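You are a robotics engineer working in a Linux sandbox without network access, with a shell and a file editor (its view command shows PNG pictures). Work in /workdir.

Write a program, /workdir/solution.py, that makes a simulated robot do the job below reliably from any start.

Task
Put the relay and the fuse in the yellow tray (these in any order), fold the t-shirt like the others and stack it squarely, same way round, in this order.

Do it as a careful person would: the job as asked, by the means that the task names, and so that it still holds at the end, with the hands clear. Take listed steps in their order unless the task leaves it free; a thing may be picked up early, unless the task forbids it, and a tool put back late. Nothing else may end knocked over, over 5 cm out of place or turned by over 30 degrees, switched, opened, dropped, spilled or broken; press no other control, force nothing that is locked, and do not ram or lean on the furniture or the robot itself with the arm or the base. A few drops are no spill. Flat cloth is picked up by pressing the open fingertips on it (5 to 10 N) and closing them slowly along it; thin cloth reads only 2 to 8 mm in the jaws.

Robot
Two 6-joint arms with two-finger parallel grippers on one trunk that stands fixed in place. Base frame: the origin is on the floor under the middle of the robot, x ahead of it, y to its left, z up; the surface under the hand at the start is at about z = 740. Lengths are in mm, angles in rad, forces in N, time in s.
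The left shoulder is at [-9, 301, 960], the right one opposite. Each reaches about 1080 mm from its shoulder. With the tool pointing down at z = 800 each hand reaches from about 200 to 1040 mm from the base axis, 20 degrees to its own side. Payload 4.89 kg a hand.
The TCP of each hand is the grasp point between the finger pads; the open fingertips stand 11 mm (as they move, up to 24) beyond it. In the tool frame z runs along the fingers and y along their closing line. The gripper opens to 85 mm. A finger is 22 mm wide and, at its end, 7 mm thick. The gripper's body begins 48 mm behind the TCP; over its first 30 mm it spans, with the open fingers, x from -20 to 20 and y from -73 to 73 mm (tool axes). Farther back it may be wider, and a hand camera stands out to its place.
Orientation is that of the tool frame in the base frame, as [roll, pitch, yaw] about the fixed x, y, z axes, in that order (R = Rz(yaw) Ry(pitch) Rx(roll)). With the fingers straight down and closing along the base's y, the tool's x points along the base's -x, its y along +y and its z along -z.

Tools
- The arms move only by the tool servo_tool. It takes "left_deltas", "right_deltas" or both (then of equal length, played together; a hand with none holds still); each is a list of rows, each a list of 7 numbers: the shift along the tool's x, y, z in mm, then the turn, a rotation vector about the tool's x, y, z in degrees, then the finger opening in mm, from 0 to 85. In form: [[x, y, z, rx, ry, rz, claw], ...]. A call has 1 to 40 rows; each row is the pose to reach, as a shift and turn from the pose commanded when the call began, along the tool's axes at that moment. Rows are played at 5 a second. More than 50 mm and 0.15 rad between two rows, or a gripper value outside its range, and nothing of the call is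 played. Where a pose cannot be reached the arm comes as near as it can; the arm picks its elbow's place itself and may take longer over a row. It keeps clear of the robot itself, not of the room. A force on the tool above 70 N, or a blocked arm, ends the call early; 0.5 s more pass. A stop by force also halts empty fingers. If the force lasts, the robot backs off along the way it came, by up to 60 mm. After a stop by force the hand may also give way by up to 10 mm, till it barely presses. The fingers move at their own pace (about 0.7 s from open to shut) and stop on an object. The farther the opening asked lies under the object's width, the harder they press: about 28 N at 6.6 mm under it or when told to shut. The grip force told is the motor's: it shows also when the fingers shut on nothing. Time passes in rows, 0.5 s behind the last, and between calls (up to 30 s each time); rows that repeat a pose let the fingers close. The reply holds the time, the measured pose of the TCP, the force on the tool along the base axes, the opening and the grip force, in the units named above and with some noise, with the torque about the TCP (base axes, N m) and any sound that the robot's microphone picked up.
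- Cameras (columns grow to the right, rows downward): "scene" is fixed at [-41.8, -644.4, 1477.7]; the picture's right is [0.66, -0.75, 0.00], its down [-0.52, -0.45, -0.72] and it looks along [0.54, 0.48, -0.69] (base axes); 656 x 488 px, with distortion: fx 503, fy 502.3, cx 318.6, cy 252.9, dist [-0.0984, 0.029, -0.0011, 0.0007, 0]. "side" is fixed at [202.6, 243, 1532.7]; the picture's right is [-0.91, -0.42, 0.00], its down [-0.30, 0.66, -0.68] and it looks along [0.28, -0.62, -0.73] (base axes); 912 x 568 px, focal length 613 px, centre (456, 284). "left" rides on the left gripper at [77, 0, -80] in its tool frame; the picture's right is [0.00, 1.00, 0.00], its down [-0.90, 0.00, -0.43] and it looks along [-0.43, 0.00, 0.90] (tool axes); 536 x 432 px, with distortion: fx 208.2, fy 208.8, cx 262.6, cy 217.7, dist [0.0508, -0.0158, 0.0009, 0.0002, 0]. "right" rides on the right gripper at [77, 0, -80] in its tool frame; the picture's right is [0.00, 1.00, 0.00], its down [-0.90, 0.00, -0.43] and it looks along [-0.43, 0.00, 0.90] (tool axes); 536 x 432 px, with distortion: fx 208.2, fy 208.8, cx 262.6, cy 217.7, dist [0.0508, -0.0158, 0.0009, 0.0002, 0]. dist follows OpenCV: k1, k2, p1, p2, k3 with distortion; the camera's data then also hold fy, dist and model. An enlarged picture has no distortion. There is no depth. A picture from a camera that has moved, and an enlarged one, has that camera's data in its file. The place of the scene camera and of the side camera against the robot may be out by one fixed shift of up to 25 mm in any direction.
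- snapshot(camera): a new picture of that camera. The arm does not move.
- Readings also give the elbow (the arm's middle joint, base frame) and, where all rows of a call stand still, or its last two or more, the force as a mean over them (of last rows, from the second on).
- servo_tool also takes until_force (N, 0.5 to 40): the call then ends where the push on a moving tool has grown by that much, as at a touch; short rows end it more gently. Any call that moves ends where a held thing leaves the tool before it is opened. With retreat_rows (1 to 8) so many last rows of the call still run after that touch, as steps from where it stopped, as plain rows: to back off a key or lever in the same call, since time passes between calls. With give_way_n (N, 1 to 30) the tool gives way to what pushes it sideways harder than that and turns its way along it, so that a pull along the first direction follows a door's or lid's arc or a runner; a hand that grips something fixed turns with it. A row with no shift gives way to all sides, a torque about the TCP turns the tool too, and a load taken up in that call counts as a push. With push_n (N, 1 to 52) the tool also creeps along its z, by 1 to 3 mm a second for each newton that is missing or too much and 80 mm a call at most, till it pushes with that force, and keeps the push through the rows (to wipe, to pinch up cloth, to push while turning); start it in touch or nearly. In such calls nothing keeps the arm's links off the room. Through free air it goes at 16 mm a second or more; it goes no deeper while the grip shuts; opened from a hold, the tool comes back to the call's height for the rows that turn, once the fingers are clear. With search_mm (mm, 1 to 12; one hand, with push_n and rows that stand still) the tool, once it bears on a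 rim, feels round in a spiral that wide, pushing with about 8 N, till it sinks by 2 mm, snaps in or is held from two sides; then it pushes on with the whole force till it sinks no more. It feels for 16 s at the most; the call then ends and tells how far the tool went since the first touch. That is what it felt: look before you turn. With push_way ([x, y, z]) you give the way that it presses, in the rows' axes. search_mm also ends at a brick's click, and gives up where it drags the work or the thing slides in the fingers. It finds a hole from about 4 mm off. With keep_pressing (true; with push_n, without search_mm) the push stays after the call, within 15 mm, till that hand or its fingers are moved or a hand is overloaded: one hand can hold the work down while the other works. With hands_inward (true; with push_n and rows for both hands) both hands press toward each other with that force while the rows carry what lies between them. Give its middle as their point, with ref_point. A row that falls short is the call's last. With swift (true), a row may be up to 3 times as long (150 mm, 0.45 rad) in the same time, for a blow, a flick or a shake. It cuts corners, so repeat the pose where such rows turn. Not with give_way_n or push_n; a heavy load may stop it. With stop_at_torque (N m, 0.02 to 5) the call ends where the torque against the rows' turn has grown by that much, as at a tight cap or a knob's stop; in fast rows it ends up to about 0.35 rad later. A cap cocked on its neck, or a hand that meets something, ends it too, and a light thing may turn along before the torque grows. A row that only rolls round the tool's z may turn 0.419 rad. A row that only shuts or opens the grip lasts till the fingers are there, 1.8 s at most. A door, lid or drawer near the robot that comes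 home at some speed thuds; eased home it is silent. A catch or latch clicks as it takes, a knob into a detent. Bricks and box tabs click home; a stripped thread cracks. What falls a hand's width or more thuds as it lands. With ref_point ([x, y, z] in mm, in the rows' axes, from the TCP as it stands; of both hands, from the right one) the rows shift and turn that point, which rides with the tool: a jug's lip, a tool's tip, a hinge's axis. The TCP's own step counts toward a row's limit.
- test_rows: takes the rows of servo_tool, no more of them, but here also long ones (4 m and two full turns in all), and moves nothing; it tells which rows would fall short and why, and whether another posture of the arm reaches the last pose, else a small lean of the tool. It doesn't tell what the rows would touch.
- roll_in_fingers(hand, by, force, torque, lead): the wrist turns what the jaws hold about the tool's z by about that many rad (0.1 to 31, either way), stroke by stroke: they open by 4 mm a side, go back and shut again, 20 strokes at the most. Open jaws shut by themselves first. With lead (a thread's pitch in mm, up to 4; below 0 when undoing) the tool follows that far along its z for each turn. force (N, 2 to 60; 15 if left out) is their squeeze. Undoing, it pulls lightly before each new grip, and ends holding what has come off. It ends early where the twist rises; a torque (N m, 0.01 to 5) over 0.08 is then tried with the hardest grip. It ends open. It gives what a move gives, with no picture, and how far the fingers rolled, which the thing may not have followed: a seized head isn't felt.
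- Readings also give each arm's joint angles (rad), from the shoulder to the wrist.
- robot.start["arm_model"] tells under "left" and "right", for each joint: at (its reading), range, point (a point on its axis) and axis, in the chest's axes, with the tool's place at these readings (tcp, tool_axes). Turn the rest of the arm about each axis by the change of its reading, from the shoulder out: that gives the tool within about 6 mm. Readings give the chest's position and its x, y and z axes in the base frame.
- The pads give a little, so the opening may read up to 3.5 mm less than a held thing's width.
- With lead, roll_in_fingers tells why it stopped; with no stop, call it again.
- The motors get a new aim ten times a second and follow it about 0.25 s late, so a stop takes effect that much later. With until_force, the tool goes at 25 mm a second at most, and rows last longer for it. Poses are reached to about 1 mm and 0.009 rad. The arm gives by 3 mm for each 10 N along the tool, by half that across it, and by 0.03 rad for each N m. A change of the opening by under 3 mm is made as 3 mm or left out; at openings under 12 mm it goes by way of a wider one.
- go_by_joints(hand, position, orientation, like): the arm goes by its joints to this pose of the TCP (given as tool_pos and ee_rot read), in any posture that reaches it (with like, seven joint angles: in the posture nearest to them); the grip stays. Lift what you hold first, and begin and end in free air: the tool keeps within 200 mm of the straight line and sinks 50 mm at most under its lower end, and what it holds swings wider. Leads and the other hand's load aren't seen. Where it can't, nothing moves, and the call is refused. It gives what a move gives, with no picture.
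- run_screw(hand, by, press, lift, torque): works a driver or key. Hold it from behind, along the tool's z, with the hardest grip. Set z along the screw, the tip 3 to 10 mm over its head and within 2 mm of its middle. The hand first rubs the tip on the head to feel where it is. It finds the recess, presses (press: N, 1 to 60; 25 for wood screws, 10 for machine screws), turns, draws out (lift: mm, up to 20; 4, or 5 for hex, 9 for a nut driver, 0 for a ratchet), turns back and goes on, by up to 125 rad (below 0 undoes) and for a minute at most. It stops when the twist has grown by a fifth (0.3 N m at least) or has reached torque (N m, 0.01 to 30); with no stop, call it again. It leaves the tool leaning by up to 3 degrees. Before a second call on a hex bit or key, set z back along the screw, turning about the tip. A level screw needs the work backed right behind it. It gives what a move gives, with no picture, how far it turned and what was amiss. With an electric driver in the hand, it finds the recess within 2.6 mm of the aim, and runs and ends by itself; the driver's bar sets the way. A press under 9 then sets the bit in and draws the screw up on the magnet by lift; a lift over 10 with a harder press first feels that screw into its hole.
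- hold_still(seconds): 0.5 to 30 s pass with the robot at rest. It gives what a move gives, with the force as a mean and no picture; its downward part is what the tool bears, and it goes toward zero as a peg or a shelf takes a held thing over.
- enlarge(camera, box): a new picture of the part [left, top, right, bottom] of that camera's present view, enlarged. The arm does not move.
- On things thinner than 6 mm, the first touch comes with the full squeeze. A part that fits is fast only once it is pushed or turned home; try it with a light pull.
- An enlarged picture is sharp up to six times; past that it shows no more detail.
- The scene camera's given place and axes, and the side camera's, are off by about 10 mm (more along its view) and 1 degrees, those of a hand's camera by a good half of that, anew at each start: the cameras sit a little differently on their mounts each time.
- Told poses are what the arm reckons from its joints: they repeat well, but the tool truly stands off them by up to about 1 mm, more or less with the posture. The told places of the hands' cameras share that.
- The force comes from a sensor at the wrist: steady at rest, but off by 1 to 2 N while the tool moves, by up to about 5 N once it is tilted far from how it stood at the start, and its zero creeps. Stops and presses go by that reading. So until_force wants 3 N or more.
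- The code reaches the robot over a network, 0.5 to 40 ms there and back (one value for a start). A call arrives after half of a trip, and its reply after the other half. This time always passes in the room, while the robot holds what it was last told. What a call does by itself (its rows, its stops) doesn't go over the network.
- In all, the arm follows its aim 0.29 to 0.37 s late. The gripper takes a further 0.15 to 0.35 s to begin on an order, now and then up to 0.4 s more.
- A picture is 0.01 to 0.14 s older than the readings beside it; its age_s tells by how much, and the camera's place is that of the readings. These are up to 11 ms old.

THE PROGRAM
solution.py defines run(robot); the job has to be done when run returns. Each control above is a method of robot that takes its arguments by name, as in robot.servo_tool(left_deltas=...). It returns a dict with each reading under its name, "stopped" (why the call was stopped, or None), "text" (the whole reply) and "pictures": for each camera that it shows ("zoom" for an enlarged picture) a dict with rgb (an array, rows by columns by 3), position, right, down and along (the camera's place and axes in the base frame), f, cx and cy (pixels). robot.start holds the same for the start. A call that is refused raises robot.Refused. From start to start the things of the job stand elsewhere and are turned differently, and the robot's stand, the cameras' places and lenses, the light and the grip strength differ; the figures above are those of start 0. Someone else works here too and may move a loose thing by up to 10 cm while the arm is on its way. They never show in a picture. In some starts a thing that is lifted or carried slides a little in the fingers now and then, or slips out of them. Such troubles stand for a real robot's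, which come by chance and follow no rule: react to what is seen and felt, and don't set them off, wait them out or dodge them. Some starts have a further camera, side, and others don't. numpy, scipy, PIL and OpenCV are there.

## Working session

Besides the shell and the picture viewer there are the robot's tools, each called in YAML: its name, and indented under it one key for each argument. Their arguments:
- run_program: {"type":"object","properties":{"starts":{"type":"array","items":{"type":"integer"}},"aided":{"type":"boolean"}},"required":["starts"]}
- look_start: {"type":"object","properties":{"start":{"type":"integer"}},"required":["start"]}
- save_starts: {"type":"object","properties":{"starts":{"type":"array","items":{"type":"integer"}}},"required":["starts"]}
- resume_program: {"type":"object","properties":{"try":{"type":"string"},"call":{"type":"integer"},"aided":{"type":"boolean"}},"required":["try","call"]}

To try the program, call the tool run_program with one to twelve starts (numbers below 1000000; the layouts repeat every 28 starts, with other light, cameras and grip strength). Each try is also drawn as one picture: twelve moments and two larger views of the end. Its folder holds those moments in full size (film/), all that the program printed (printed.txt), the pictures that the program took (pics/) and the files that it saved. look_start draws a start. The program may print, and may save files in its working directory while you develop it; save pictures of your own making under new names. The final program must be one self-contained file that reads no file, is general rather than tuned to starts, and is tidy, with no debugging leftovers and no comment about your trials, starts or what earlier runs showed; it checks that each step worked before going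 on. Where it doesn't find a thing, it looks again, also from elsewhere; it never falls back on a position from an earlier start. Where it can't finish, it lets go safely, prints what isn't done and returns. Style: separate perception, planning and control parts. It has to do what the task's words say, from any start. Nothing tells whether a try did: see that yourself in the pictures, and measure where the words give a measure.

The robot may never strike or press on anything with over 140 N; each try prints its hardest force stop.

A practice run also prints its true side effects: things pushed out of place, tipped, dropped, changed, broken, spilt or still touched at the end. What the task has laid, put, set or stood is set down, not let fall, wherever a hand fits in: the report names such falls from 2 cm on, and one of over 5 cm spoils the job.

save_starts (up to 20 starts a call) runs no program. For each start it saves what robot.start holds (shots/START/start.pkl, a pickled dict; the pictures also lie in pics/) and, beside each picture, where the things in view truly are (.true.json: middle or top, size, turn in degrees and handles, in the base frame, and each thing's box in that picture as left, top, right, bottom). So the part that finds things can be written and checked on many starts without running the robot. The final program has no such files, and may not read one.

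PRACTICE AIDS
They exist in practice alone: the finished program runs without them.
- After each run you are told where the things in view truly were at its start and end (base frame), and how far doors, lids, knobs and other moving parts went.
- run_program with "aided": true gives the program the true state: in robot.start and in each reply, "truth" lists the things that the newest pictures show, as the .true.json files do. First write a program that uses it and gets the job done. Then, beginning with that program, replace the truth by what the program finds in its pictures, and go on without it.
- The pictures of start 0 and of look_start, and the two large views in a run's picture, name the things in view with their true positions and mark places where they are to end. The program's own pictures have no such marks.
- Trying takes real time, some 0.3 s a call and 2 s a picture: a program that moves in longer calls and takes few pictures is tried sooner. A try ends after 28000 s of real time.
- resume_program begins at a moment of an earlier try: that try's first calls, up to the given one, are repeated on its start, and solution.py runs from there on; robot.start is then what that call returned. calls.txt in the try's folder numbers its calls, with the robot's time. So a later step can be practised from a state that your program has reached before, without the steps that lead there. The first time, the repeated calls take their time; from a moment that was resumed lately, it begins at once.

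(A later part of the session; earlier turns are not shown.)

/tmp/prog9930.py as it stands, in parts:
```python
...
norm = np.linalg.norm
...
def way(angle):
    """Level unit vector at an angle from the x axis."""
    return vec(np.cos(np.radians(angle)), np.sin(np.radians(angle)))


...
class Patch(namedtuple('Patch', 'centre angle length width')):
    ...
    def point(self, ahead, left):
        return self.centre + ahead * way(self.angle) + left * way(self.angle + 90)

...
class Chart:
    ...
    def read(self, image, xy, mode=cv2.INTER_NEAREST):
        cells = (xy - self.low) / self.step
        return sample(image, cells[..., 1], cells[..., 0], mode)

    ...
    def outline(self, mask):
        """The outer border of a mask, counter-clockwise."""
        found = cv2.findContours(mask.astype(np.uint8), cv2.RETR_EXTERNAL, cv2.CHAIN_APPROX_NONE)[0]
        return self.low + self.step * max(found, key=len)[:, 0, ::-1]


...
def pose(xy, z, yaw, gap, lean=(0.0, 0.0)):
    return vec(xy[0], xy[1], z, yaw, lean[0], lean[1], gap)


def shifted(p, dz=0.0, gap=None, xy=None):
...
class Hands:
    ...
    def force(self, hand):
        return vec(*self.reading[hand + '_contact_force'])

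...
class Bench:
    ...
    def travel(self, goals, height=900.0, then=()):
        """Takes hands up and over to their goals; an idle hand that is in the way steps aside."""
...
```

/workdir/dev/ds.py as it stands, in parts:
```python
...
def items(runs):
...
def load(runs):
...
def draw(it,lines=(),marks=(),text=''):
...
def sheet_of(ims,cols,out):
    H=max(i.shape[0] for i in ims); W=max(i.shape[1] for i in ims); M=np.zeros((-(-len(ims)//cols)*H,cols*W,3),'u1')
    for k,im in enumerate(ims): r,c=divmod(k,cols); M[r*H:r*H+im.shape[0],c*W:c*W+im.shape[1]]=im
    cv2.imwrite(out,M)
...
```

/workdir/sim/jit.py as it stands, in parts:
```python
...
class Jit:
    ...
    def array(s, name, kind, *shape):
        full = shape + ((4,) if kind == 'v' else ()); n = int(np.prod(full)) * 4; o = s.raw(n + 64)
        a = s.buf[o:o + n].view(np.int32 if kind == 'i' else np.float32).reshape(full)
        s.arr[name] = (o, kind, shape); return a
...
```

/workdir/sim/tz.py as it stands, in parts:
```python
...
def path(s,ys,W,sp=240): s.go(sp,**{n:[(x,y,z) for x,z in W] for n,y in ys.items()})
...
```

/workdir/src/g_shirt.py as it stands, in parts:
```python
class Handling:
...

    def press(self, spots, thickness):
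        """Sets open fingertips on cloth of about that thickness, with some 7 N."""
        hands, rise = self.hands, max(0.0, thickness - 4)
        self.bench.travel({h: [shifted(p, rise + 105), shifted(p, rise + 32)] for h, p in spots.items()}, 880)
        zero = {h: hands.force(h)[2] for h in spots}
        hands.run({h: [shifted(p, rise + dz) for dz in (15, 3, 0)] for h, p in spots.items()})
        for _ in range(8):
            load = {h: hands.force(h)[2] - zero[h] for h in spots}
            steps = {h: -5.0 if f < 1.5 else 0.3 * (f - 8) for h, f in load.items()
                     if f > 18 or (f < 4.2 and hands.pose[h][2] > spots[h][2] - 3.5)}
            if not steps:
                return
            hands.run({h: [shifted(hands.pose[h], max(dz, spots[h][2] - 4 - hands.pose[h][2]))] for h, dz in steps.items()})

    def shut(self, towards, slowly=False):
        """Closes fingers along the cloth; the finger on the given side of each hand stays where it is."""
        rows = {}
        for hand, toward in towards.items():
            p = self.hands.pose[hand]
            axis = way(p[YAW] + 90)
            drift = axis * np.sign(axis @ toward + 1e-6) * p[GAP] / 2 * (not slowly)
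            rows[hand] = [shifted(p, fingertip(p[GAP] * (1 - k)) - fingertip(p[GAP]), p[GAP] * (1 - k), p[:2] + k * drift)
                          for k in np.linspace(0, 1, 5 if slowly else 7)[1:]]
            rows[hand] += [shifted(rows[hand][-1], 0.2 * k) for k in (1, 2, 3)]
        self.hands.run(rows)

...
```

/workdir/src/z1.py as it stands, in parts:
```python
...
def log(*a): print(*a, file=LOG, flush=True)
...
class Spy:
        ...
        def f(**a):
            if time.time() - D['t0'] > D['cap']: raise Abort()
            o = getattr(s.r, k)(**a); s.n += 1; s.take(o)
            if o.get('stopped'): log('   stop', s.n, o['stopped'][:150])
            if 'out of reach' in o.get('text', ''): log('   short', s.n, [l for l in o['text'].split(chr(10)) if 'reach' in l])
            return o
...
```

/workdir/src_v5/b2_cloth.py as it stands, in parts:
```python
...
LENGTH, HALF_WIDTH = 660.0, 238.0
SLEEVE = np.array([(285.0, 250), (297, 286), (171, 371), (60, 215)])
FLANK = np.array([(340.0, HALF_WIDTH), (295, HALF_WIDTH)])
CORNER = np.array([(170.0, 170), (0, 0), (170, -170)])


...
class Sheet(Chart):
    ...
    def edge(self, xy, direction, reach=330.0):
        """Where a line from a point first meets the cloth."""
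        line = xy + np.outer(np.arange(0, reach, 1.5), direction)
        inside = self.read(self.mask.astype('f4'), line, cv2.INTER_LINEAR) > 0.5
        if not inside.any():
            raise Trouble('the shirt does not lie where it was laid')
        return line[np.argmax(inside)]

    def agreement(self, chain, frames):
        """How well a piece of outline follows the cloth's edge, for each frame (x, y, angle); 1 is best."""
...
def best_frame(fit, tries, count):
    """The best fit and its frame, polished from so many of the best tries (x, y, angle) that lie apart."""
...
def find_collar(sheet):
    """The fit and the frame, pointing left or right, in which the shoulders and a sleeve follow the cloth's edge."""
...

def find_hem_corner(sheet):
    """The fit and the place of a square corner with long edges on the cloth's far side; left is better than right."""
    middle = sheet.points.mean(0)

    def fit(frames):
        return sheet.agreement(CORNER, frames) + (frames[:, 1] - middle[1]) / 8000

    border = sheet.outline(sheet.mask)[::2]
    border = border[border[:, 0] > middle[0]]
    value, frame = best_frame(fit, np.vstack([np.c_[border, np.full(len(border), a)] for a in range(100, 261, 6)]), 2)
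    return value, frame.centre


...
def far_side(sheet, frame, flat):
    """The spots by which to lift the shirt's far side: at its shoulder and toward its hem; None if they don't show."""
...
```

View /workdir/view/a.jpg

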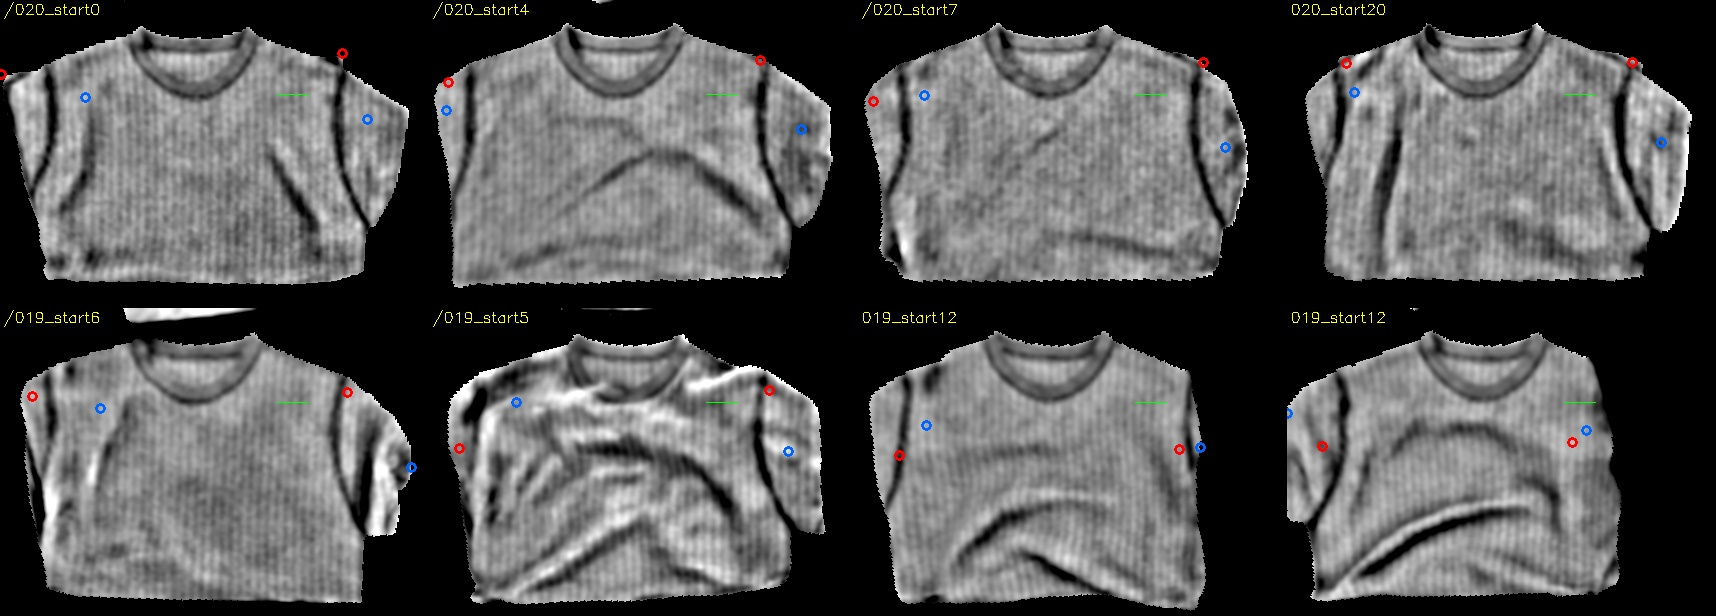

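```bash
cd /workdir; cat > dev/shk.py <<'E'
import re,glob,sys,os,numpy as np
for run in sorted(glob.glob('/workdir/runs/0*_start*')):
    if not os.path.exists(run+'/log.txt') or int(run.split('/')[-1][:3])<int(sys.argv[1]): continue
    L=open(run+'/log.txt').read().split('\n'); st=False; out=[]
    for i,l in enumerate(L):
        m=re.match(r'\[#(\d+) [^\]]*\] (.*)',l)
        if not m: continue
        t=m[2]; hs=re.findall(r'([LR]) (-?\d+) (-?\d+) (\d+) (-?\d+) (-?\d+) (-?\d+) F(\S+) g(\S+)',t)
        P=np.array([[float(x) for x in h[1:4]] for h in hs])
        if t.startswith('end'): st=True
        if t.startswith('tip'): out.append(t[:9])
        if t.startswith('shut') and st and len(hs)==2:
            st=False; d=P[0]-P[1]; k=int(P[0,2]>P[1,2]); out.append('%s L%.0f(%.0f) g%s/%s'%(hs[k][0],abs(d[2])+np.hypot(*d[:2]),np.linalg.norm(d),hs[1-k][8],hs[k][8]))
        if t.startswith('stretched'): out.append('S%.0f F%s'%(np.linalg.norm(P[0]-P[1]),hs[0][7]))
        if t.startswith('TROUBLE'): out.append(t[:12]+t[-110:-70])
        if t.startswith('collar') and out: print(run[-11:],'#'+m[1],' | '.join(out),'=>',t[7:18],re.findall(r'angle=\(?(-?\d+)',t)); out=[]
E
python3 dev/shk.py 18
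```

```text
018_start14 #81 R L452(326) g4.4/4.0 | L L811(574) g3.6/6.8 | S650 F-1,-1,-1 => 0.68 Patch( ['132']
018_start14 #161 tip | | R L752(535) g3.6/3.6 | L L796(563) g3.6/4.4 | S650 F-2,-0,-1 => 0.48 Patch( ['9']
018_start14 #192 tip | | R L763(544) g4.4/6.8 | L L741(528) g4.8/3.6 | S650 F-2,-1,-1 => 0.45 Patch( ['-2']
018_start14 #224 tip | | R L726(515) g2.4/8.0 | L L679(492) g6.0/2.4 | S650 F-1,-2,-1 => 0.51 Patch( ['143']
018_start16 #103 R L500(355) g6.4/5.1 | TROUBLE a mothe held thing left the tool; the comman | R L654(462) g6.4/3.5 | L L787(557) g3.2/6.4 | S650 F1,-7,-1 => 0.48 Patch( ['-1']
018_start16 #135 tip | | L L757(539) g3.5/8.3 | R L759(539) g7.0/4.5 | S650 F1,-4,-1 => 0.51 Patch( ['-149']
018_start16 #156 tip | | L L678(491) g7.7/4.5 | S650 F1,-5,-1 => 0.51 Patch( ['125']
018_start16 #203 tip | | L L709(503) g3.5/6.1 | R L711(509) g3.2/4.8 | S650 F1,-5,-1 => 0.55 Patch( ['-124']
018_start16 #224 tip | | L L770(546) g6.1/5.1 | S650 F2,-5,-2 => 0.78 Patch( ['119']
018_start18 #103 R L602(428) g5.2/6.0 | TROUBLE a mothe held thing left the tool; the comman | R L445(322) g4.7/5.2 | L L771(547) g4.7/3.6 | S650 F-2,-1,0 => 0.53 Patch( ['111']
018_start19 #81 R L437(317) g4.4/6.1 | L L828(585) g5.2/4.8 | S650 F0,-1,-1 => 0.65 Patch( ['125']
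018_start19 #163 tip | | R L734(521) g3.6/4.4 | L L789(559) g3.6/4.8 | S650 F-0,-2,-1 => 0.44 Patch( ['13']
018_start19 #194 tip | | L L677(479) g4.8/4.4 | R L776(550) g4.0/4.8 | S650 F0,-1,-1 => 0.70 Patch( ['-144']
018_start19 #216 tip | | L L779(552) g3.1/4.4 | S650 F-0,-2,-2 => 0.47 Patch( ['-115']
018_start22 #98 R L544(394) g4.8/5.2 | TROUBLE a moe held thing left the tool; the commande | R L612(435) g4.8/4.1 | L L830(587) g3.6/7.6 | S650 F0,-1,0 => 0.69 Patch( ['119']
018_start22 #149 tip | | L L766(543) g6.0/4.8 | S650 F-0,-2,-1 => 0.69 Patch( ['-124']
018_start22 #172 tip | | L L756(537) g3.6/5.6 | S650 F-0,-2,0 => 0.71 Patch( ['118']
018_start26 #82 R L471(336) g5.2/8.4 | L L752(534) g6.0/6.8 | S650 F-1,-2,-2 => 0.55 Patch( ['144']
018_start26 #93 tip | | TROUBLE the TROUBLE the => 0.57 Patch( ['145']
019_start12 #81 R L566(407) g4.3/6.0 | L L760(540) g4.8/4.3 | S650 F-1,-4,-4 => 0.45 151128 ['-110']
019_start12 #101 tip | | L L770(546) g6.9/5.2 | S650 F-1,-4,-4 => 0.61 165528 ['108']
019_start12 #137 tip | | L L841(594) g3.6/4.3 | S650 F-1,-4,-4 => 0.71 217548 ['132']
019_start12 #225 TROUBLE clot | tip | => 0.32 43416  ['-74']
019_start12 #254 R L605(430) g4.3/4.8 | L L822(581) g4.1/4.3 | S650 F-0,-4,-4 => 0.58 149598 ['118']
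019_start12 #350 TROUBLE clot | tip | => 0.34 41805  ['62']
019_start15 #84 R L483(344) g5.1/4.8 | L L751(533) g4.5/7.2 | S650 F-1,-2,-1 => 0.45 161361 ['-132']
019_start15 #105 tip | | L L794(562) g3.3/4.5 | S650 F-1,-2,-2 => 0.65 229914 ['-137']
019_start15 #126 tip | | L L758(538) g3.6/6.3 | S642 F-2,-4,-2 => 0.39 259425 ['85']
019_start15 #146 tip | | L L681(492) g3.9/6.0 | S606 F-2,-4,-2 => 0.57 256050 ['-109']
019_start15 #166 tip | | L L729(520) g4.5/4.8 | S650 F-1,-3,-1 => 0.40 255303 ['89']
019_start15 #187 tip | | L L773(548) g4.5/4.8 | S650 F-2,-3,-1 => 0.44 229077 ['-84']
019_start15 #195 tip | | TROUBLE the TROUBLE th => 0.44 228132 ['-84']
019_start15 #215 tip | | L L787(557) g3.9/4.5 | S650 F-1,-2,-2 => 0.40 202455 ['-102']
019_start15 #236 tip | | L L761(540) g3.3/4.5 | S650 F-1,-1,-1 => 0.42 209547 ['-81']
019_start15 #256 tip | | L L746(530) g3.9/3.9 | S650 F-1,-2,-2 => 0.66 204732 ['132']
/019_start2 #80 R L606(431) g4.7/3.9 | L L736(525) g3.9/6.6 | S650 F2,-6,-0 => 0.70 257031 ['130']
/019_start2 #130 tip | | L L778(551) g3.5/3.9 | S650 F2,-5,-1 => 0.67 199269 ['140']
/019_start2 #152 tip | | L L797(564) g4.3/6.6 | S650 F2,-4,-1 => 0.67 237591 ['131']
/019_start2 #217 tip | | L L790(559) g3.5/4.3 | S650 F1,-5,-1 => 0.43 119736 ['137']
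/019_start2 #237 tip | | L L717(513) g5.5/4.7 | S637 F2,-6,-1 => 0.68 196434 ['97']
019_start27 #81 R L606(431) g6.1/7.2 | L L771(547) g6.8/4.8 | S650 F-2,1,-2 => 0.52 134100 ['126']
019_start27 #117 tip | | L L799(565) g3.6/4.4 | S650 F-2,1,-2 => 0.51 187983 ['137']
019_start27 #168 tip | | L L738(526) g4.8/6.8 | S650 F-2,-0,-2 => 0.53 171756 ['-112']
019_start27 #190 tip | | L L806(570) g4.8/4.4 | S650 F-2,0,-1 => 0.41 245592 ['96']
019_start27 #210 tip | | L L758(538) g4.0/4.0 | S650 F-1,1,-2 => 0.42 211392 ['-154']
019_start27 #231 tip | | L L757(538) g4.4/5.1 | S650 F-3,-0,-2 => 0.42 199215 ['-144']
019_start27 #251 tip | | L L774(548) g4.0/3.6 | S650 F-2,0,-2 => 0.41 233955 ['-95']
019_start27 #272 tip | | L L795(563) g3.2/4.0 | S650 F-2,0,-2 => 0.62 198369 ['-122']
019_start27 #294 tip | | L L768(545) g4.4/6.5 | S650 F-2,-0,-2 => 0.47 256329 ['152']
/019_start5 #89 R L522(383) g4.0/3.6 | L L761(540) g3.1/7.2 | S650 F2,-3,1 => 0.43 140886 ['122']
/019_start5 #110 tip | | L L763(541) g4.0/6.5 | S650 F3,-3,-0 => 0.68 144513 ['152']
/019_start5 #131 tip | | L L825(583) g4.0/7.9 | S650 F3,-1,0 => 0.67 193806 ['141']
/019_start5 #168 tip | | L L813(575) g3.6/4.8 | S650 F3,-1,0 => 0.64 196605 ['138']
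/019_start6 #92 R L448(323) g5.0/5.9 | L L755(537) g5.3/4.0 | S650 F0,-0,0 => 0.63 132570 ['147']
/019_start6 #115 tip | | L L714(512) g4.0/10.6 | S650 F0,-4,0 => 0.69 241101 ['129']
/019_start6 #230 TROUBLE clot => 0.33 45792  ['164']
/019_start6 #255 R L389(276) g5.6/5.3 | TROUBLE a momanded pose is now the measured one | L  => 0.31 46512  ['-132']
/019_start6 #287 R L485(345) g4.0/4.3 | L L817(578) g3.6/5.9 | S650 F0,-1,1 => 0.43 186291 ['-113']
/019_start6 #308 tip | | L L769(545) g4.0/8.2 | S650 F1,-2,1 => 0.42 200574 ['-91']
/019_start6 #329 tip | | L L795(563) g4.3/3.6 | S650 F1,-1,1 => 0.45 159318 ['-120']
/020_start0 #99 L L551(399) g4.8/4.3 | R L807(571) g4.3/6.9 | S650 F0,-1,-0 => 0.68 201195 ['-142']
/020_start0 #120 tip right | L L762(540) g4.1/7.1 | S644 F0,-4,1 => 0.48 175086 ['137']
/020_start0 #141 tip right | L L790(559) g3.6/4.3 | S650 F0,-1,0 => 0.44 122103 ['-102']
/020_start0 #162 tip right | L L774(549) g4.8/4.1 | S650 F1,-1,-0 => 0.63 206802 ['133']
/020_start0 #261 TROUBLE the TROUB => 0.32 40959  ['-134']
/020_start0 #274 TROUBLE the TRO => 0.29 45810  ['-62']
/020_start0 #310 R L419(297) g5.6/4.8 | L L778(551) g3.6/8.0 | S650 F1,-1,0 => 0.53 151740 ['-125']
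020_start20 #93 R L472(337) g4.8/8.4 | L L777(551) g7.6/6.8 | S650 F0,-2,-0 => 0.52 132084 ['140']
020_start20 #115 tip right | L L782(554) g3.6/7.2 | S650 F0,-1,-1 => 0.67 211788 ['-145']
020_start20 #136 tip right | L L724(517) g3.6/6.8 | S630 F0,-3,-1 => 0.41 129681 ['-131']
020_start20 #157 tip left  | R L805(569) g3.2/4.4 | S650 F1,-1,-0 => 0.38 220572 ['-107']
020_start20 #178 tip left  | R L791(560) g2.4/5.2 | S650 F0,-1,-0 => 0.50 193725 ['145']
020_start20 #214 tip right | L L810(573) g4.8/4.0 | S650 F0,-0,-0 => 0.68 208971 ['128']
020_start21 #86 R L484(344) g5.2/6.3 | L L811(574) g4.9/5.9 | S650 F2,-2,1 => 0.69 188523 ['125']
020_start21 #132 TROUBLE a moa move was cut short: out of reach | L 8 => 0.53 148959 ['107']
020_start21 #156 tip right | L L527(391) g4.9/10.5 | TROUBLE a mo pose is now the measured one | L 1038 1 => 0.34 47340  ['144']
020_start21 #182 R L405(286) g4.5/4.9 | TROUBLE a moommanded pose is now the measured one |  => 0.42 83412  ['-158']
020_start21 #210 R L409(289) g4.9/5.9 | TROUBLE a momanded pose is now the measured one | L  => 0.33 49851  ['63']
020_start21 #242 R L477(340) g3.5/2.1 | L L750(533) g1.8/10.5 | S650 F2,-4,2 => 0.43 134955 ['-102']
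020_start21 #263 tip right | L L744(529) g3.1/3.8 | S650 F1,-2,2 => 0.44 162162 ['-109']
020_start21 #284 tip left  | R L796(563) g3.1/3.5 | S650 F2,-3,2 => 0.49 257094 ['83']
/020_start4 #89 R L436(309) g6.5/10.3 | L L754(535) g8.4/4.3 | S650 F0,-0,0 => 0.44 118233 ['-125']
/020_start4 #109 tip left  | R L775(549) g3.1/7.2 | S650 F0,0,1 => 0.59 196308 ['119']
/020_start4 #218 TROUBLE clot => 0.45 43884  ['27']
/020_start4 #253 R L411(291) g9.2/9.6 | L L610(458) g6.5/6.8 | S579 F1,-3,0 => 0.48 175878 ['120']
/020_start4 #274 tip right | L L809(572) g3.6/4.3 | S650 F0,-0,1 => 0.40 199683 ['-107']
/020_start4 #295 tip left  | R L818(578) g3.1/3.6 | S650 F0,0,1 => 0.40 220050 ['-113']
/020_start4 #315 tip left  | R L791(560) g3.6/4.3 | S650 F-0,-1,1 => 0.46 216927 ['157']
/020_start7 #83 R L581(415) g4.8/4.5 | L L790(559) g4.5/5.6 | S650 F0,-0,0 => 0.39 242334 ['-88']
/020_start7 #103 tip left  | R L815(576) g4.8/4.5 | S650 F1,-0,0 => 0.69 220518 ['139']
/020_start7 #213 TROUBLE no eTROUBL => 0.31 36729  ['108']
/020_start7 #232 R L666(471) g2.0/4.8 | TROUBLE a mommanded pose is now the measured one | L => 0.40 51075  ['93']
/020_start7 #261 R L678(479) g3.6/6.7 | L L627(465) g5.3/5.9 | S650 F2,-3,0 => 0.48 121266 ['-142']
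/020_start7 #287 tip right | L L471(340) g6.4/3.9 | TROUBLE a moed pose is now the measured one | L 881  => 0.33 47880  ['-64']
/020_start7 #320 R L489(348) g3.9/9.5 | L L665(485) g6.4/2.5 | S650 F1,-3,0 => 0.49 143136 ['-140']
/020_start9 #86 R L464(332) g4.8/6.0 | L L757(537) g5.5/7.6 | S650 F-5,-1,-2 => 0.72 174798 ['139']
/020_start9 #108 tip right | L L800(566) g3.6/4.8 | S650 F-4,-0,-1 => 0.76 207369 ['127']
/020_start9 #155 TROUBLE a mo a move was cut short: out of reach | L  => 0.52 142893 ['90']
/020_start9 #177 tip right | L L718(514) g4.8/4.0 | S650 F-5,-1,-1 => 0.62 168192 ['129']
/020_start9 #212 tip right | L L797(564) g6.0/7.2 | S650 F-4,0,-1 => 0.49 192222 ['118']
/020_start9 #249 tip right | L L745(530) g6.0/5.2 | S650 F-4,-1,-2 => 0.73 151182 ['115']
/020_start9 #316 tip right | L L775(549) g4.0/4.8 | S650 F-4,-1,-1 => 0.55 170388 ['115']
```

```bash
cd /workdir; for r in $(ls runs | cut -c1-3 | sort -u); do echo -n "$r: $(ls -d runs/${r}_* | wc -l) | "; for d in runs/${r}_*; do echo -n "$(stat -c %y $d/calls.txt 2>/dev/null | cut -c12-16)/$(grep -o 'real=[0-9]*' $d/log.txt 2>/dev/null | tail -1 | cut -c6-) "; done; echo; done
```

```text
003: 1 | 00:00/ 
004: 12 | 00:00/ 00:00/ 00:00/ 00:00/ 00:00/ 00:00/ 00:00/ 00:00/ 00:00/ 00:00/ 00:00/ 00:00/ 
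005: 6 | 00:00/ 00:00/ 00:00/ 00:00/ 00:00/ 00:00/ 
006: 6 | 00:00/993 00:00/971 00:00/792 00:00/1110 00:00/1020 00:00/702 
007: 3 | 00:00/ 00:00/ 00:00/ 
008: 1 | 00:00/ 
009: 1 | 00:00/ 
010: 6 | 00:00/428 00:00/2098 00:00/1353 00:00/1551 00:00/1305 00:00/564 
011: 12 | 00:00/ 00:00/ 00:00/ 00:00/ 00:00/ 00:00/ 00:00/ 00:00/ 00:00/ 00:00/ 00:00/ 00:00/ 
012: 12 | 00:00/ 00:00/ 00:00/ 00:00/ 00:00/ 00:00/ 00:00/ 00:00/ 00:00/ 00:00/ 00:00/ 00:00/ 
013: 6 | 00:00/3497 00:00/3044 00:00/3460 00:00/3454 00:00/3457 00:00/3500 
014: 1 | 00:00/ 
015: 1 | 00:00/ 
016: 3 | 00:00/22 00:00/21 00:00/22 
017: 6 | 00:00/ 00:00/ 00:00/ 00:00/ 00:00/ 00:00/ 
018: 6 | 00:00/4288 00:00/4266 00:00/3298 00:00/4299 00:00/4211 00:00/2223 
019: 6 | 00:00/5196 00:00/5109 00:00/5169 00:00/5215 00:00/4129 00:00/5189 
020: 6 | 00:00/5115 00:00/4362 00:00/5004 00:00/5159 00:00/5309 00:00/5140 
```

```bash
cd /workdir; cat dev/seq.py; cat dev/ds.py; SC=.6 python3 dev/seq.py 'collar' 020_start4 020_start20 020_start7 019_start27
```

```text
import sys; sys.path.insert(0,'/workdir/dev')
from ds import *
ims=[]; SC=float(os.environ.get("SC",.37)); ONLY=os.environ.get("ONLY","").split()
for run in sys.argv[2:]:
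    run='/workdir/runs/'+run; k=0
    for l in open(run+'/log.txt'):
        m=re.match(r'\[#(\d+) [^\]]*\] (\w+)(.*)',l)
        if not m: continue
        if m[2] in('end','tip','collar','tucked','stacked','side','tuck'):
            f=run+'/n%02d.jpg'%k; k+=1
            if re.fullmatch(sys.argv[1],m[2]) and os.path.exists(f) and (not ONLY or m[1] in ONLY):
                im=cv2.imread(f)[20:-10,10:680]; im=cv2.resize(im,None,fx=SC,fy=SC,interpolation=cv2.INTER_AREA); t='%s #%s %s%s'%(run.split('start')[1],m[1],m[2],m[3][:6].split('|')[0])
                cv2.putText(im,t,(3,13),0,.45,(0,0,0),3); cv2.putText(im,t,(3,13),0,.45,(255,255,255),1); ims.append(im)
sheet_of(ims,int(2.6/SC),'/workdir/view/a.jpg'); print(len(ims))
import sys,re,glob,os,pickle,json
import numpy as np, cv2
from PIL import Image
exec(''.join(open('/workdir/src/'+f).read() for f in ('a_head.py','b_see.py','b2_cloth.py')))
def pic(p):
    d=json.load(open(p[:-4]+'.json')); d['rgb']=np.array(Image.open(p).convert('RGB')); return d
def shots(run):
    calls=[l.split() for l in open(run+'/calls.txt')]
    P=sorted(f for f in glob.glob(run+'/pics/*.png') if not os.path.basename(f).startswith('000'))
    return dict(zip([int(c[0]) for c in calls if c[3] in('snapshot','enlarge')],P))
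def patch(t):
    t=t.replace('np.float64','').replace('array','')
    f=re.search(r'Patch\(centre=\(\[(.*?)\]\), angle=\(?([-\d.e]+)\)?, length=\(?([-\d.]+)\)?, width=\(?([-\d.]+)',t)
    return Patch(vec(*map(float,f[1].split(','))),float(f[2]),float(f[3]),float(f[4]))
def items(runs):
    for run in runs:
        S=shots(run); L=open(run+'/log.txt').read().split('\n'); last='heap'; k=0; laid=None
        for i,l in enumerate(L):
            if l.startswith('mat '): mat=patch(l)
            if l.startswith('tray '): tray=patch(l)
            if l.startswith('home '): pile=patch(l)
            m=re.match(r'\[#(\d+) [^\]]*\] (.*)',l)
            if not m: continue
            n,t=int(m[1]),m[2]; w=t.split()
            if t.startswith('pile Patch'): pile=patch(t)
            if w[0]=='draped': last='spread'
            if w[0]=='laid': last='S1'; laid=[[float(x) for x in re.search(h+r' (-?\d+) (-?\d+) ',t).groups()] for h in 'LR']
            if w[0]=='TROUBLE': last='heap'
            if w[0]=='collar':
                ps=[S[j] for j in (n-1,n) if j in S]
                tr=np.array([[float(x) for x in q.split(',')] for q in L[i+1].split()[1:6]]) if L[i+1].strip().startswith('~') else None
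                z=S.get(n+1); z=z if z and 'zoom' in z else None
                yield dict(name=run.split('/')[-1].replace('_start',':')[1:]+'/%d'%k,pics=ps,zoom=z,mat=mat,pile=pile,tray=tray,last=last,laid=laid,truth=tr)
            if w[0] in('end','tip','collar','tucked','stacked') or (w[0] in('side','tuck') and w[1] not in('hung','laid')): k+=1
def load(runs):
    out=[]
    for it in items(runs):
        if len(it['pics'])<2: continue
        vs=[]
        for p in it['pics']:
            e=View(pic(p)).mount_error(); vs.append(View(pic(p),np.zeros(4) if e is None else e))
        it['views']=vs; it['sheet']=Sheet(vs,it['mat'],it['pile']); out.append(it)
    return out
def draw(it,lines=(),marks=(),text=''):
    sheet,views,level=it['sheet'],it['views'],TABLE+5
    ims=[sample(v.rgb,*v.project(sheet.xy,level)) for v in views]; im=ims[0]
    k0,k1=(v.kinds(sheet.xy,level) for v in views)
    use=((sheet.xy[...,1]<(views[0].position[1]+views[1].position[1])/2)&(k1!=0))|(k0==0); im[use]=ims[1][use]
    im=np.clip(im*.88,0,255).astype('u1')[::-1,::-1,::-1].copy(); H,W=sheet.mask.shape
    px=lambda p: np.round(np.c_[W-1-(p[:,1]-sheet.low[1])/sheet.step,H-1-(p[:,0]-sheet.low[0])/sheet.step]).astype('i4')
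    for pts,col in lines: cv2.polylines(im,[px(np.array(pts))],False,col,1,cv2.LINE_AA)
    for m in marks: cv2.circle(im,tuple(int(x) for x in px(np.array([m]))[0]),4,(0,255,0),2,cv2.LINE_AA)
    if it['truth'] is not None:
        for i,c in enumerate(it['truth']): cv2.putText(im,'0123n'[i],tuple(int(x) for x in px(np.array([c[:2]]))[0]+(-4,4)),0,.45,(0,0,0),1)
    im=im[15:,25:360].copy(); cv2.putText(im,it['name']+' '+text,(3,13),0,.45,(0,0,0),3); cv2.putText(im,it['name']+' '+text,(3,13),0,.45,(255,255,255),1); return im
def sheet_of(ims,cols,out):
    H=max(i.shape[0] for i in ims); W=max(i.shape[1] for i in ims); M=np.zeros((-(-len(ims)//cols)*H,cols*W,3),'u1')
    for k,im in enumerate(ims): r,c=divmod(k,cols); M[r*H:r*H+im.shape[0],c*W:c*W+im.shape[1]]=im
    cv2.imwrite(out,M)
if __name__=='__main__':
    D=load(sorted(glob.glob('/workdir/runs/01[89]_*')))
    print(len(D),{k:sum(d['last']==k for d in D) for k in('heap','spread','S1')})
    sheet_of([draw(d) for d in D if d['last']=='spread' and (d['name'].startswith('18') or d['name'].startswith('19:27'))],6,'/workdir/view/a.jpg')
43
```

View /workdir/view/a.jpg

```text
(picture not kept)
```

```bash
cd /workdir; cp -r src src_v6; python3 - <<'E'
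p='src/b2_cloth.py'; s=open(p).read()
s=s.replace('''CORNER = np.array([(170.0, 170), (0, 0), (170, -170)])
''','''FAR_SEAM = np.array([(310.0, -HALF_WIDTH), (LENGTH, -HALF_WIDTH), (LENGTH, -70)])
CORNER = np.array([(170.0, 170), (0, 0), (170, -170)])
''')
s=s.replace('''def find_hem_corner(sheet):''','''def find_far_side(sheet):
    """The fit and the frame, pointing left, in which the far sleeve, side and hem corner follow the cloth's edge."""
    def fit(frames):
        return 0.6 * sheet.agreement(FAR_SEAM, frames) + 0.4 * sheet.agreement(SLEEVE[::-1] * (1, -1), frames)

    border = sheet.outline(sheet.mask)[::3]
    return best_frame(fit, np.vstack([np.c_[border - LENGTH * way(a) + HALF_WIDTH * way(a + 90), np.full(len(border), a)]
                                      for a in range(45, 116, 5)]), 2)


def find_hem_corner(sheet):''')
open(p,'w').write(s)
E
cat > dev/t_flank.py <<'E'
import sys; sys.path.insert(0,'/workdir/dev')
from ds import *
D=load(sorted(glob.glob('/workdir/runs/01[89]_*')+glob.glob('/workdir/runs/020_*'))); R=[]
for d in D:
    if d['sheet'].area<120000: continue
    c,fc=find_collar(d['sheet'])
    if c>.49 and fc.angle>0 or d['last']=='S1' and d['sheet'].area>185000: continue
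    f,fr=find_far_side(d['sheet']); pts=far_side(d['sheet'],fr,False)
    R.append((f,draw(d,[([fr.point(*p) for p in np.vstack([SLEEVE[::-1]*(1,-1),FAR_SEAM])],(255,255,255))],pts or [],'%.2f c%.2f %.0f'%(f,c,d['sheet'].area/1000))))
R.sort(key=lambda r:-r[0]); print([round(float(r[0]),2) for r in R]); sheet_of([r[1] for r in R[:20]],5,'/workdir/view/a.jpg')
E
python3 dev/t_flank.py
```

```text
[0.61, 0.55, 0.54, 0.53, 0.51, 0.51, 0.5, 0.48, 0.48, 0.47, 0.47, 0.46, 0.45, 0.45, 0.44, 0.43, 0.43, 0.41, 0.4, 0.4, 0.39, 0.39, 0.39, 0.38, 0.37, 0.36, 0.36, 0.35, 0.35, 0.35, 0.35, 0.34, 0.34, 0.34, 0.33, 0.33, 0.33, 0.33, 0.33, 0.32, 0.31, 0.3, 0.3, 0.29, 0.29, 0.27, 0.27, 0.26, 0.26, 0.25, 0.19]
```

View /workdir/view/a.jpg

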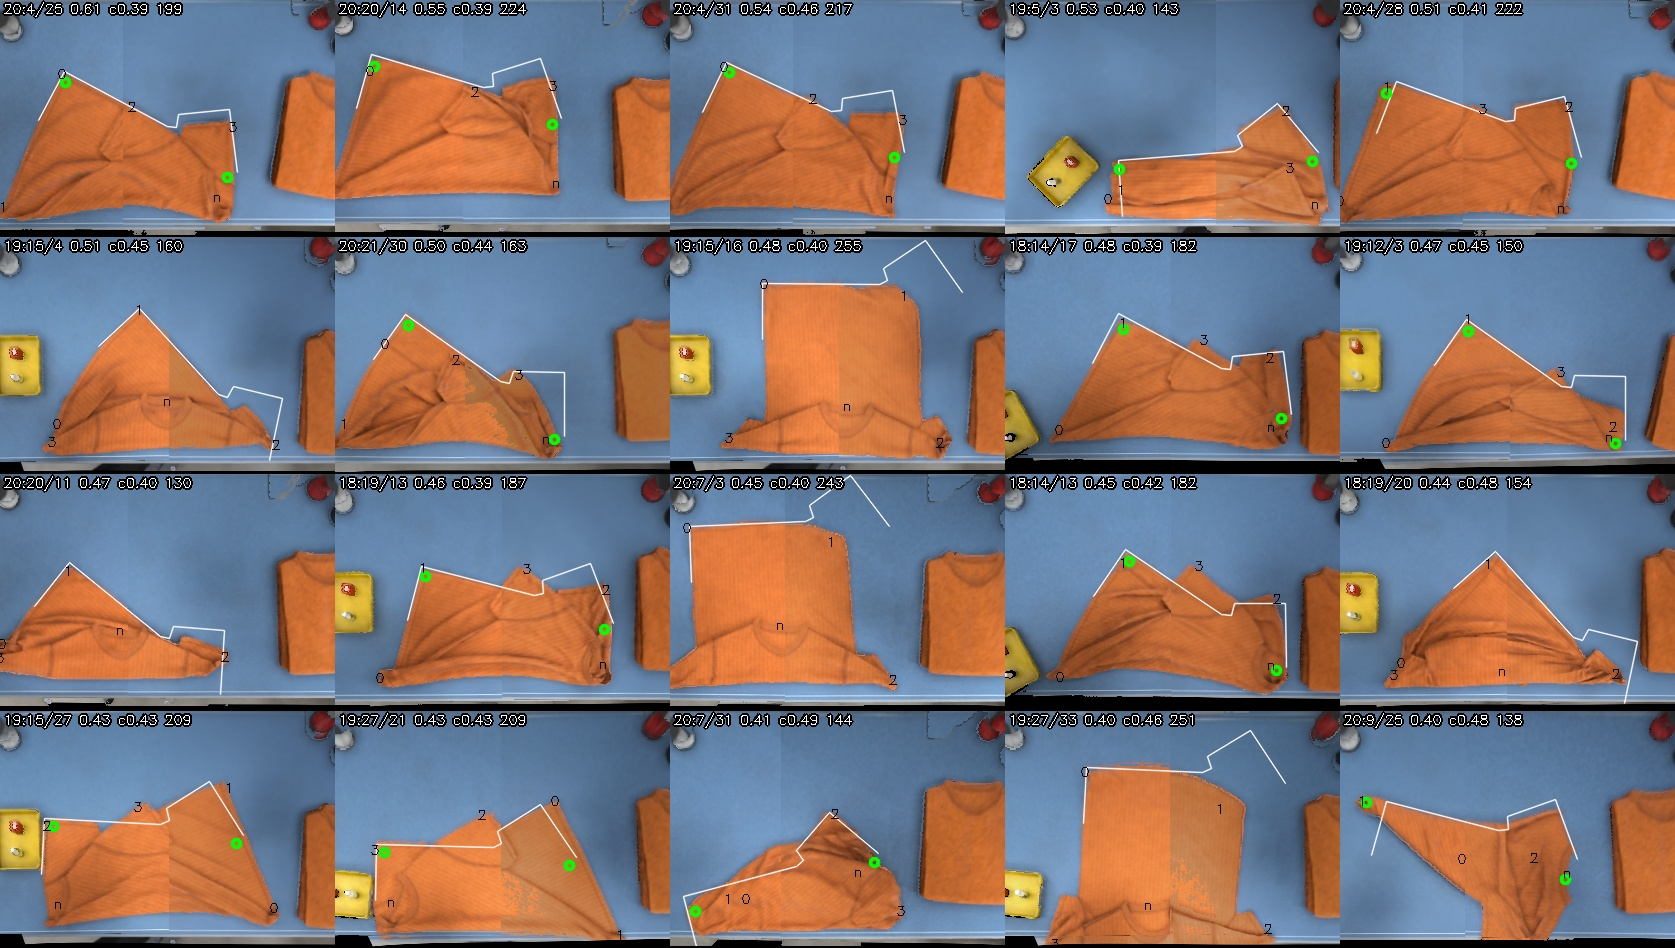

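```bash
cd /workdir; python3 - <<'E'
p='src/g_shirt.py'; s=open(p).read()
def rep(a,b,n=1):
    global s
    assert s.count(a)==n,(a,s.count(a)); s=s.replace(a,b)
def between(a,b,new):
    global s
    i=s.index(a); j=s.index(b,i); s=s[:i]+new+s[j:]

between('    def press(self, spots','    def shut(', '''    def press(self, spots, thickness):
        """Sets open fingertips on cloth of about that thickness, with some 7 N. Returns the thickness that each hand felt."""
        hands, rise = self.hands, max(0.0, thickness - 4)
        self.bench.travel({h: [shifted(p, rise + 105), shifted(p, rise + 32)] for h, p in spots.items()}, 880)
        zero = {h: hands.force(h)[2] for h in spots}
        hands.run({h: [shifted(p, rise + dz) for dz in (15, 3, 0)] for h, p in spots.items()})
        for _ in range(8):
            load = {h: hands.force(h)[2] - zero[h] for h in spots}
            steps = {h: -5.0 if f < 1.5 else 0.3 * (f - 8) for h, f in load.items()
                     if f > 18 or (f < 4.2 and hands.pose[h][2] > spots[h][2] - 3.5)}
            if not steps:
                break
            hands.run({h: [shifted(hands.pose[h], max(dz, spots[h][2] - 4 - hands.pose[h][2]))] for h, dz in steps.items()})
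        return {h: hands.pose[h][2] - p[2] + 0.3 * load[h] + 2 for h, p in spots.items()}

''')
open('/tmp/x','w').write(s)
E
grep -n "down |" runs/020_start{4,7,20,0}/log.txt | grep "L .* R " | grep -v " 1[01][0-9][0-9] " | cut -c1-140
```

```text
runs/020_start4/log.txt:25:[#69 t=92.4 real=405] down | L 580 248 970 -38 0 -25 F-1,-1,-0 g6.5 R 601 18 762 96 -0 0 F1,-0,7 g49.6
runs/020_start4/log.txt:61:[#116 t=168.2 real=1367] down | L 348 251 763 -61 -5 9 F-2,2,11 g44.4 R 640 -236 761 -61 0 -0 F-1,-0,6 g43.9
runs/020_start4/log.txt:74:[#131 t=190.4 real=1580] down | L 717 166 761 -93 -0 -0 F-1,1,6 g44.9 R 658 -332 761 87 0 0 F-1,-0,6 g44.9
runs/020_start4/log.txt:87:[#146 t=212.0 real=1786] down | L 818 -45 763 1 0 0 F-1,1,5 g44.4 R 409 -51 761 1 0 0 F0,-0,6 g43.9
runs/020_start4/log.txt:108:[#175 t=279.1 real=2108] down | L 478 250 765 -92 -0 -0 F-1,2,7 g44.4 R 471 15 762 88 0 0 F-1,-1,7 g44.9
runs/020_start4/log.txt:149:[#233 t=379.3 real=3088] down | L 555 243 970 -22 0 -25 F-1,-1,-1 g9.2 R 574 41 762 104 -0 0 F-1,-0,9 g49.6
runs/020_start7/log.txt:57:[#107 t=153.8 real=1174] down | L 447 257 763 -41 0 -0 F-0,0,7 g44.5 R 865 -119 761 -41 0 -0 F-1,-0,6 g44.8
runs/020_start7/log.txt:70:[#121 t=173.9 real=1403] down | L 832 -35 763 2 0 0 F-0,1,9 g44.5 R 437 -50 763 2 0 0 F-0,-1,7 g44.8
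runs/020_start7/log.txt:91:[#150 t=239.8 real=1660] down | L 505 248 765 -91 -0 -0 F1,-1,6 g43.1 R 499 13 765 -91 -0 -0 F0,-1,5 g45.1
runs/020_start20/log.txt:115:[#182 t=259.6 real=2417] down | L 333 253 760 -34 -10 7 F-0,1,7 g54.4 R 705 -27 761 -34 0 -0 F-1,0,8 g45.6
runs/020_start20/log.txt:145:[#218 t=313.5 real=2928] down | L 321 263 763 -52 -10 13 F-2,1,6 g44.8 R 684 -147 761 -52 0 -0 F-2,-0,6 g44.4
runs/020_start20/log.txt:158:[#233 t=334.8 real=3138] down | L 650 201 759 -87 0 -0 F-0,1,7 g45.6 R 629 -301 763 -87 0 -0 F-2,0,5 g44.0
runs/020_start20/log.txt:171:[#248 t=356.2 real=3409] down | L 681 -47 759 1 0 0 F-1,1,7 g44.0 R 321 -56 763 1 0 0 F-2,-1,12 g44.8
runs/020_start20/log.txt:195:[#281 t=430.3 real=3755] down | L 388 241 762 -91 -0 -0 F-0,1,7 g44.4 R 383 7 767 89 0 0 F-2,0,6 g44.0
runs/020_start0/log.txt:92:[#166 t=245.1 real=2264] down | L 275 37 759 -47 0 -0 F-2,1,10 g45.2 R 680 -367 763 133 -0 0 F1,-1,9 g43.3
runs/020_start0/log.txt:105:[#180 t=267.3 real=2474] down | L 730 -287 765 -5 28 -2 F0,-0,6 g44.8 R 348 -301 765 2 -14 -0 F-1,-1,13 g46.1
runs/020_start0/log.txt:123:[#205 t=320.0 real=2712] down | L 417 -1 765 -89 0 -0 F0,1,5 g43.5 R 421 -231 767 91 -0 0 F-1,-1,10 g44.0
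runs/020_start0/log.txt:204:[#290 t=456.6 real=4227] down | L 460 216 970 -45 0 -25 F0,-0,0 g5.6 R 479 -2 765 93 -0 0 F-2,-1,14 g50.4
```

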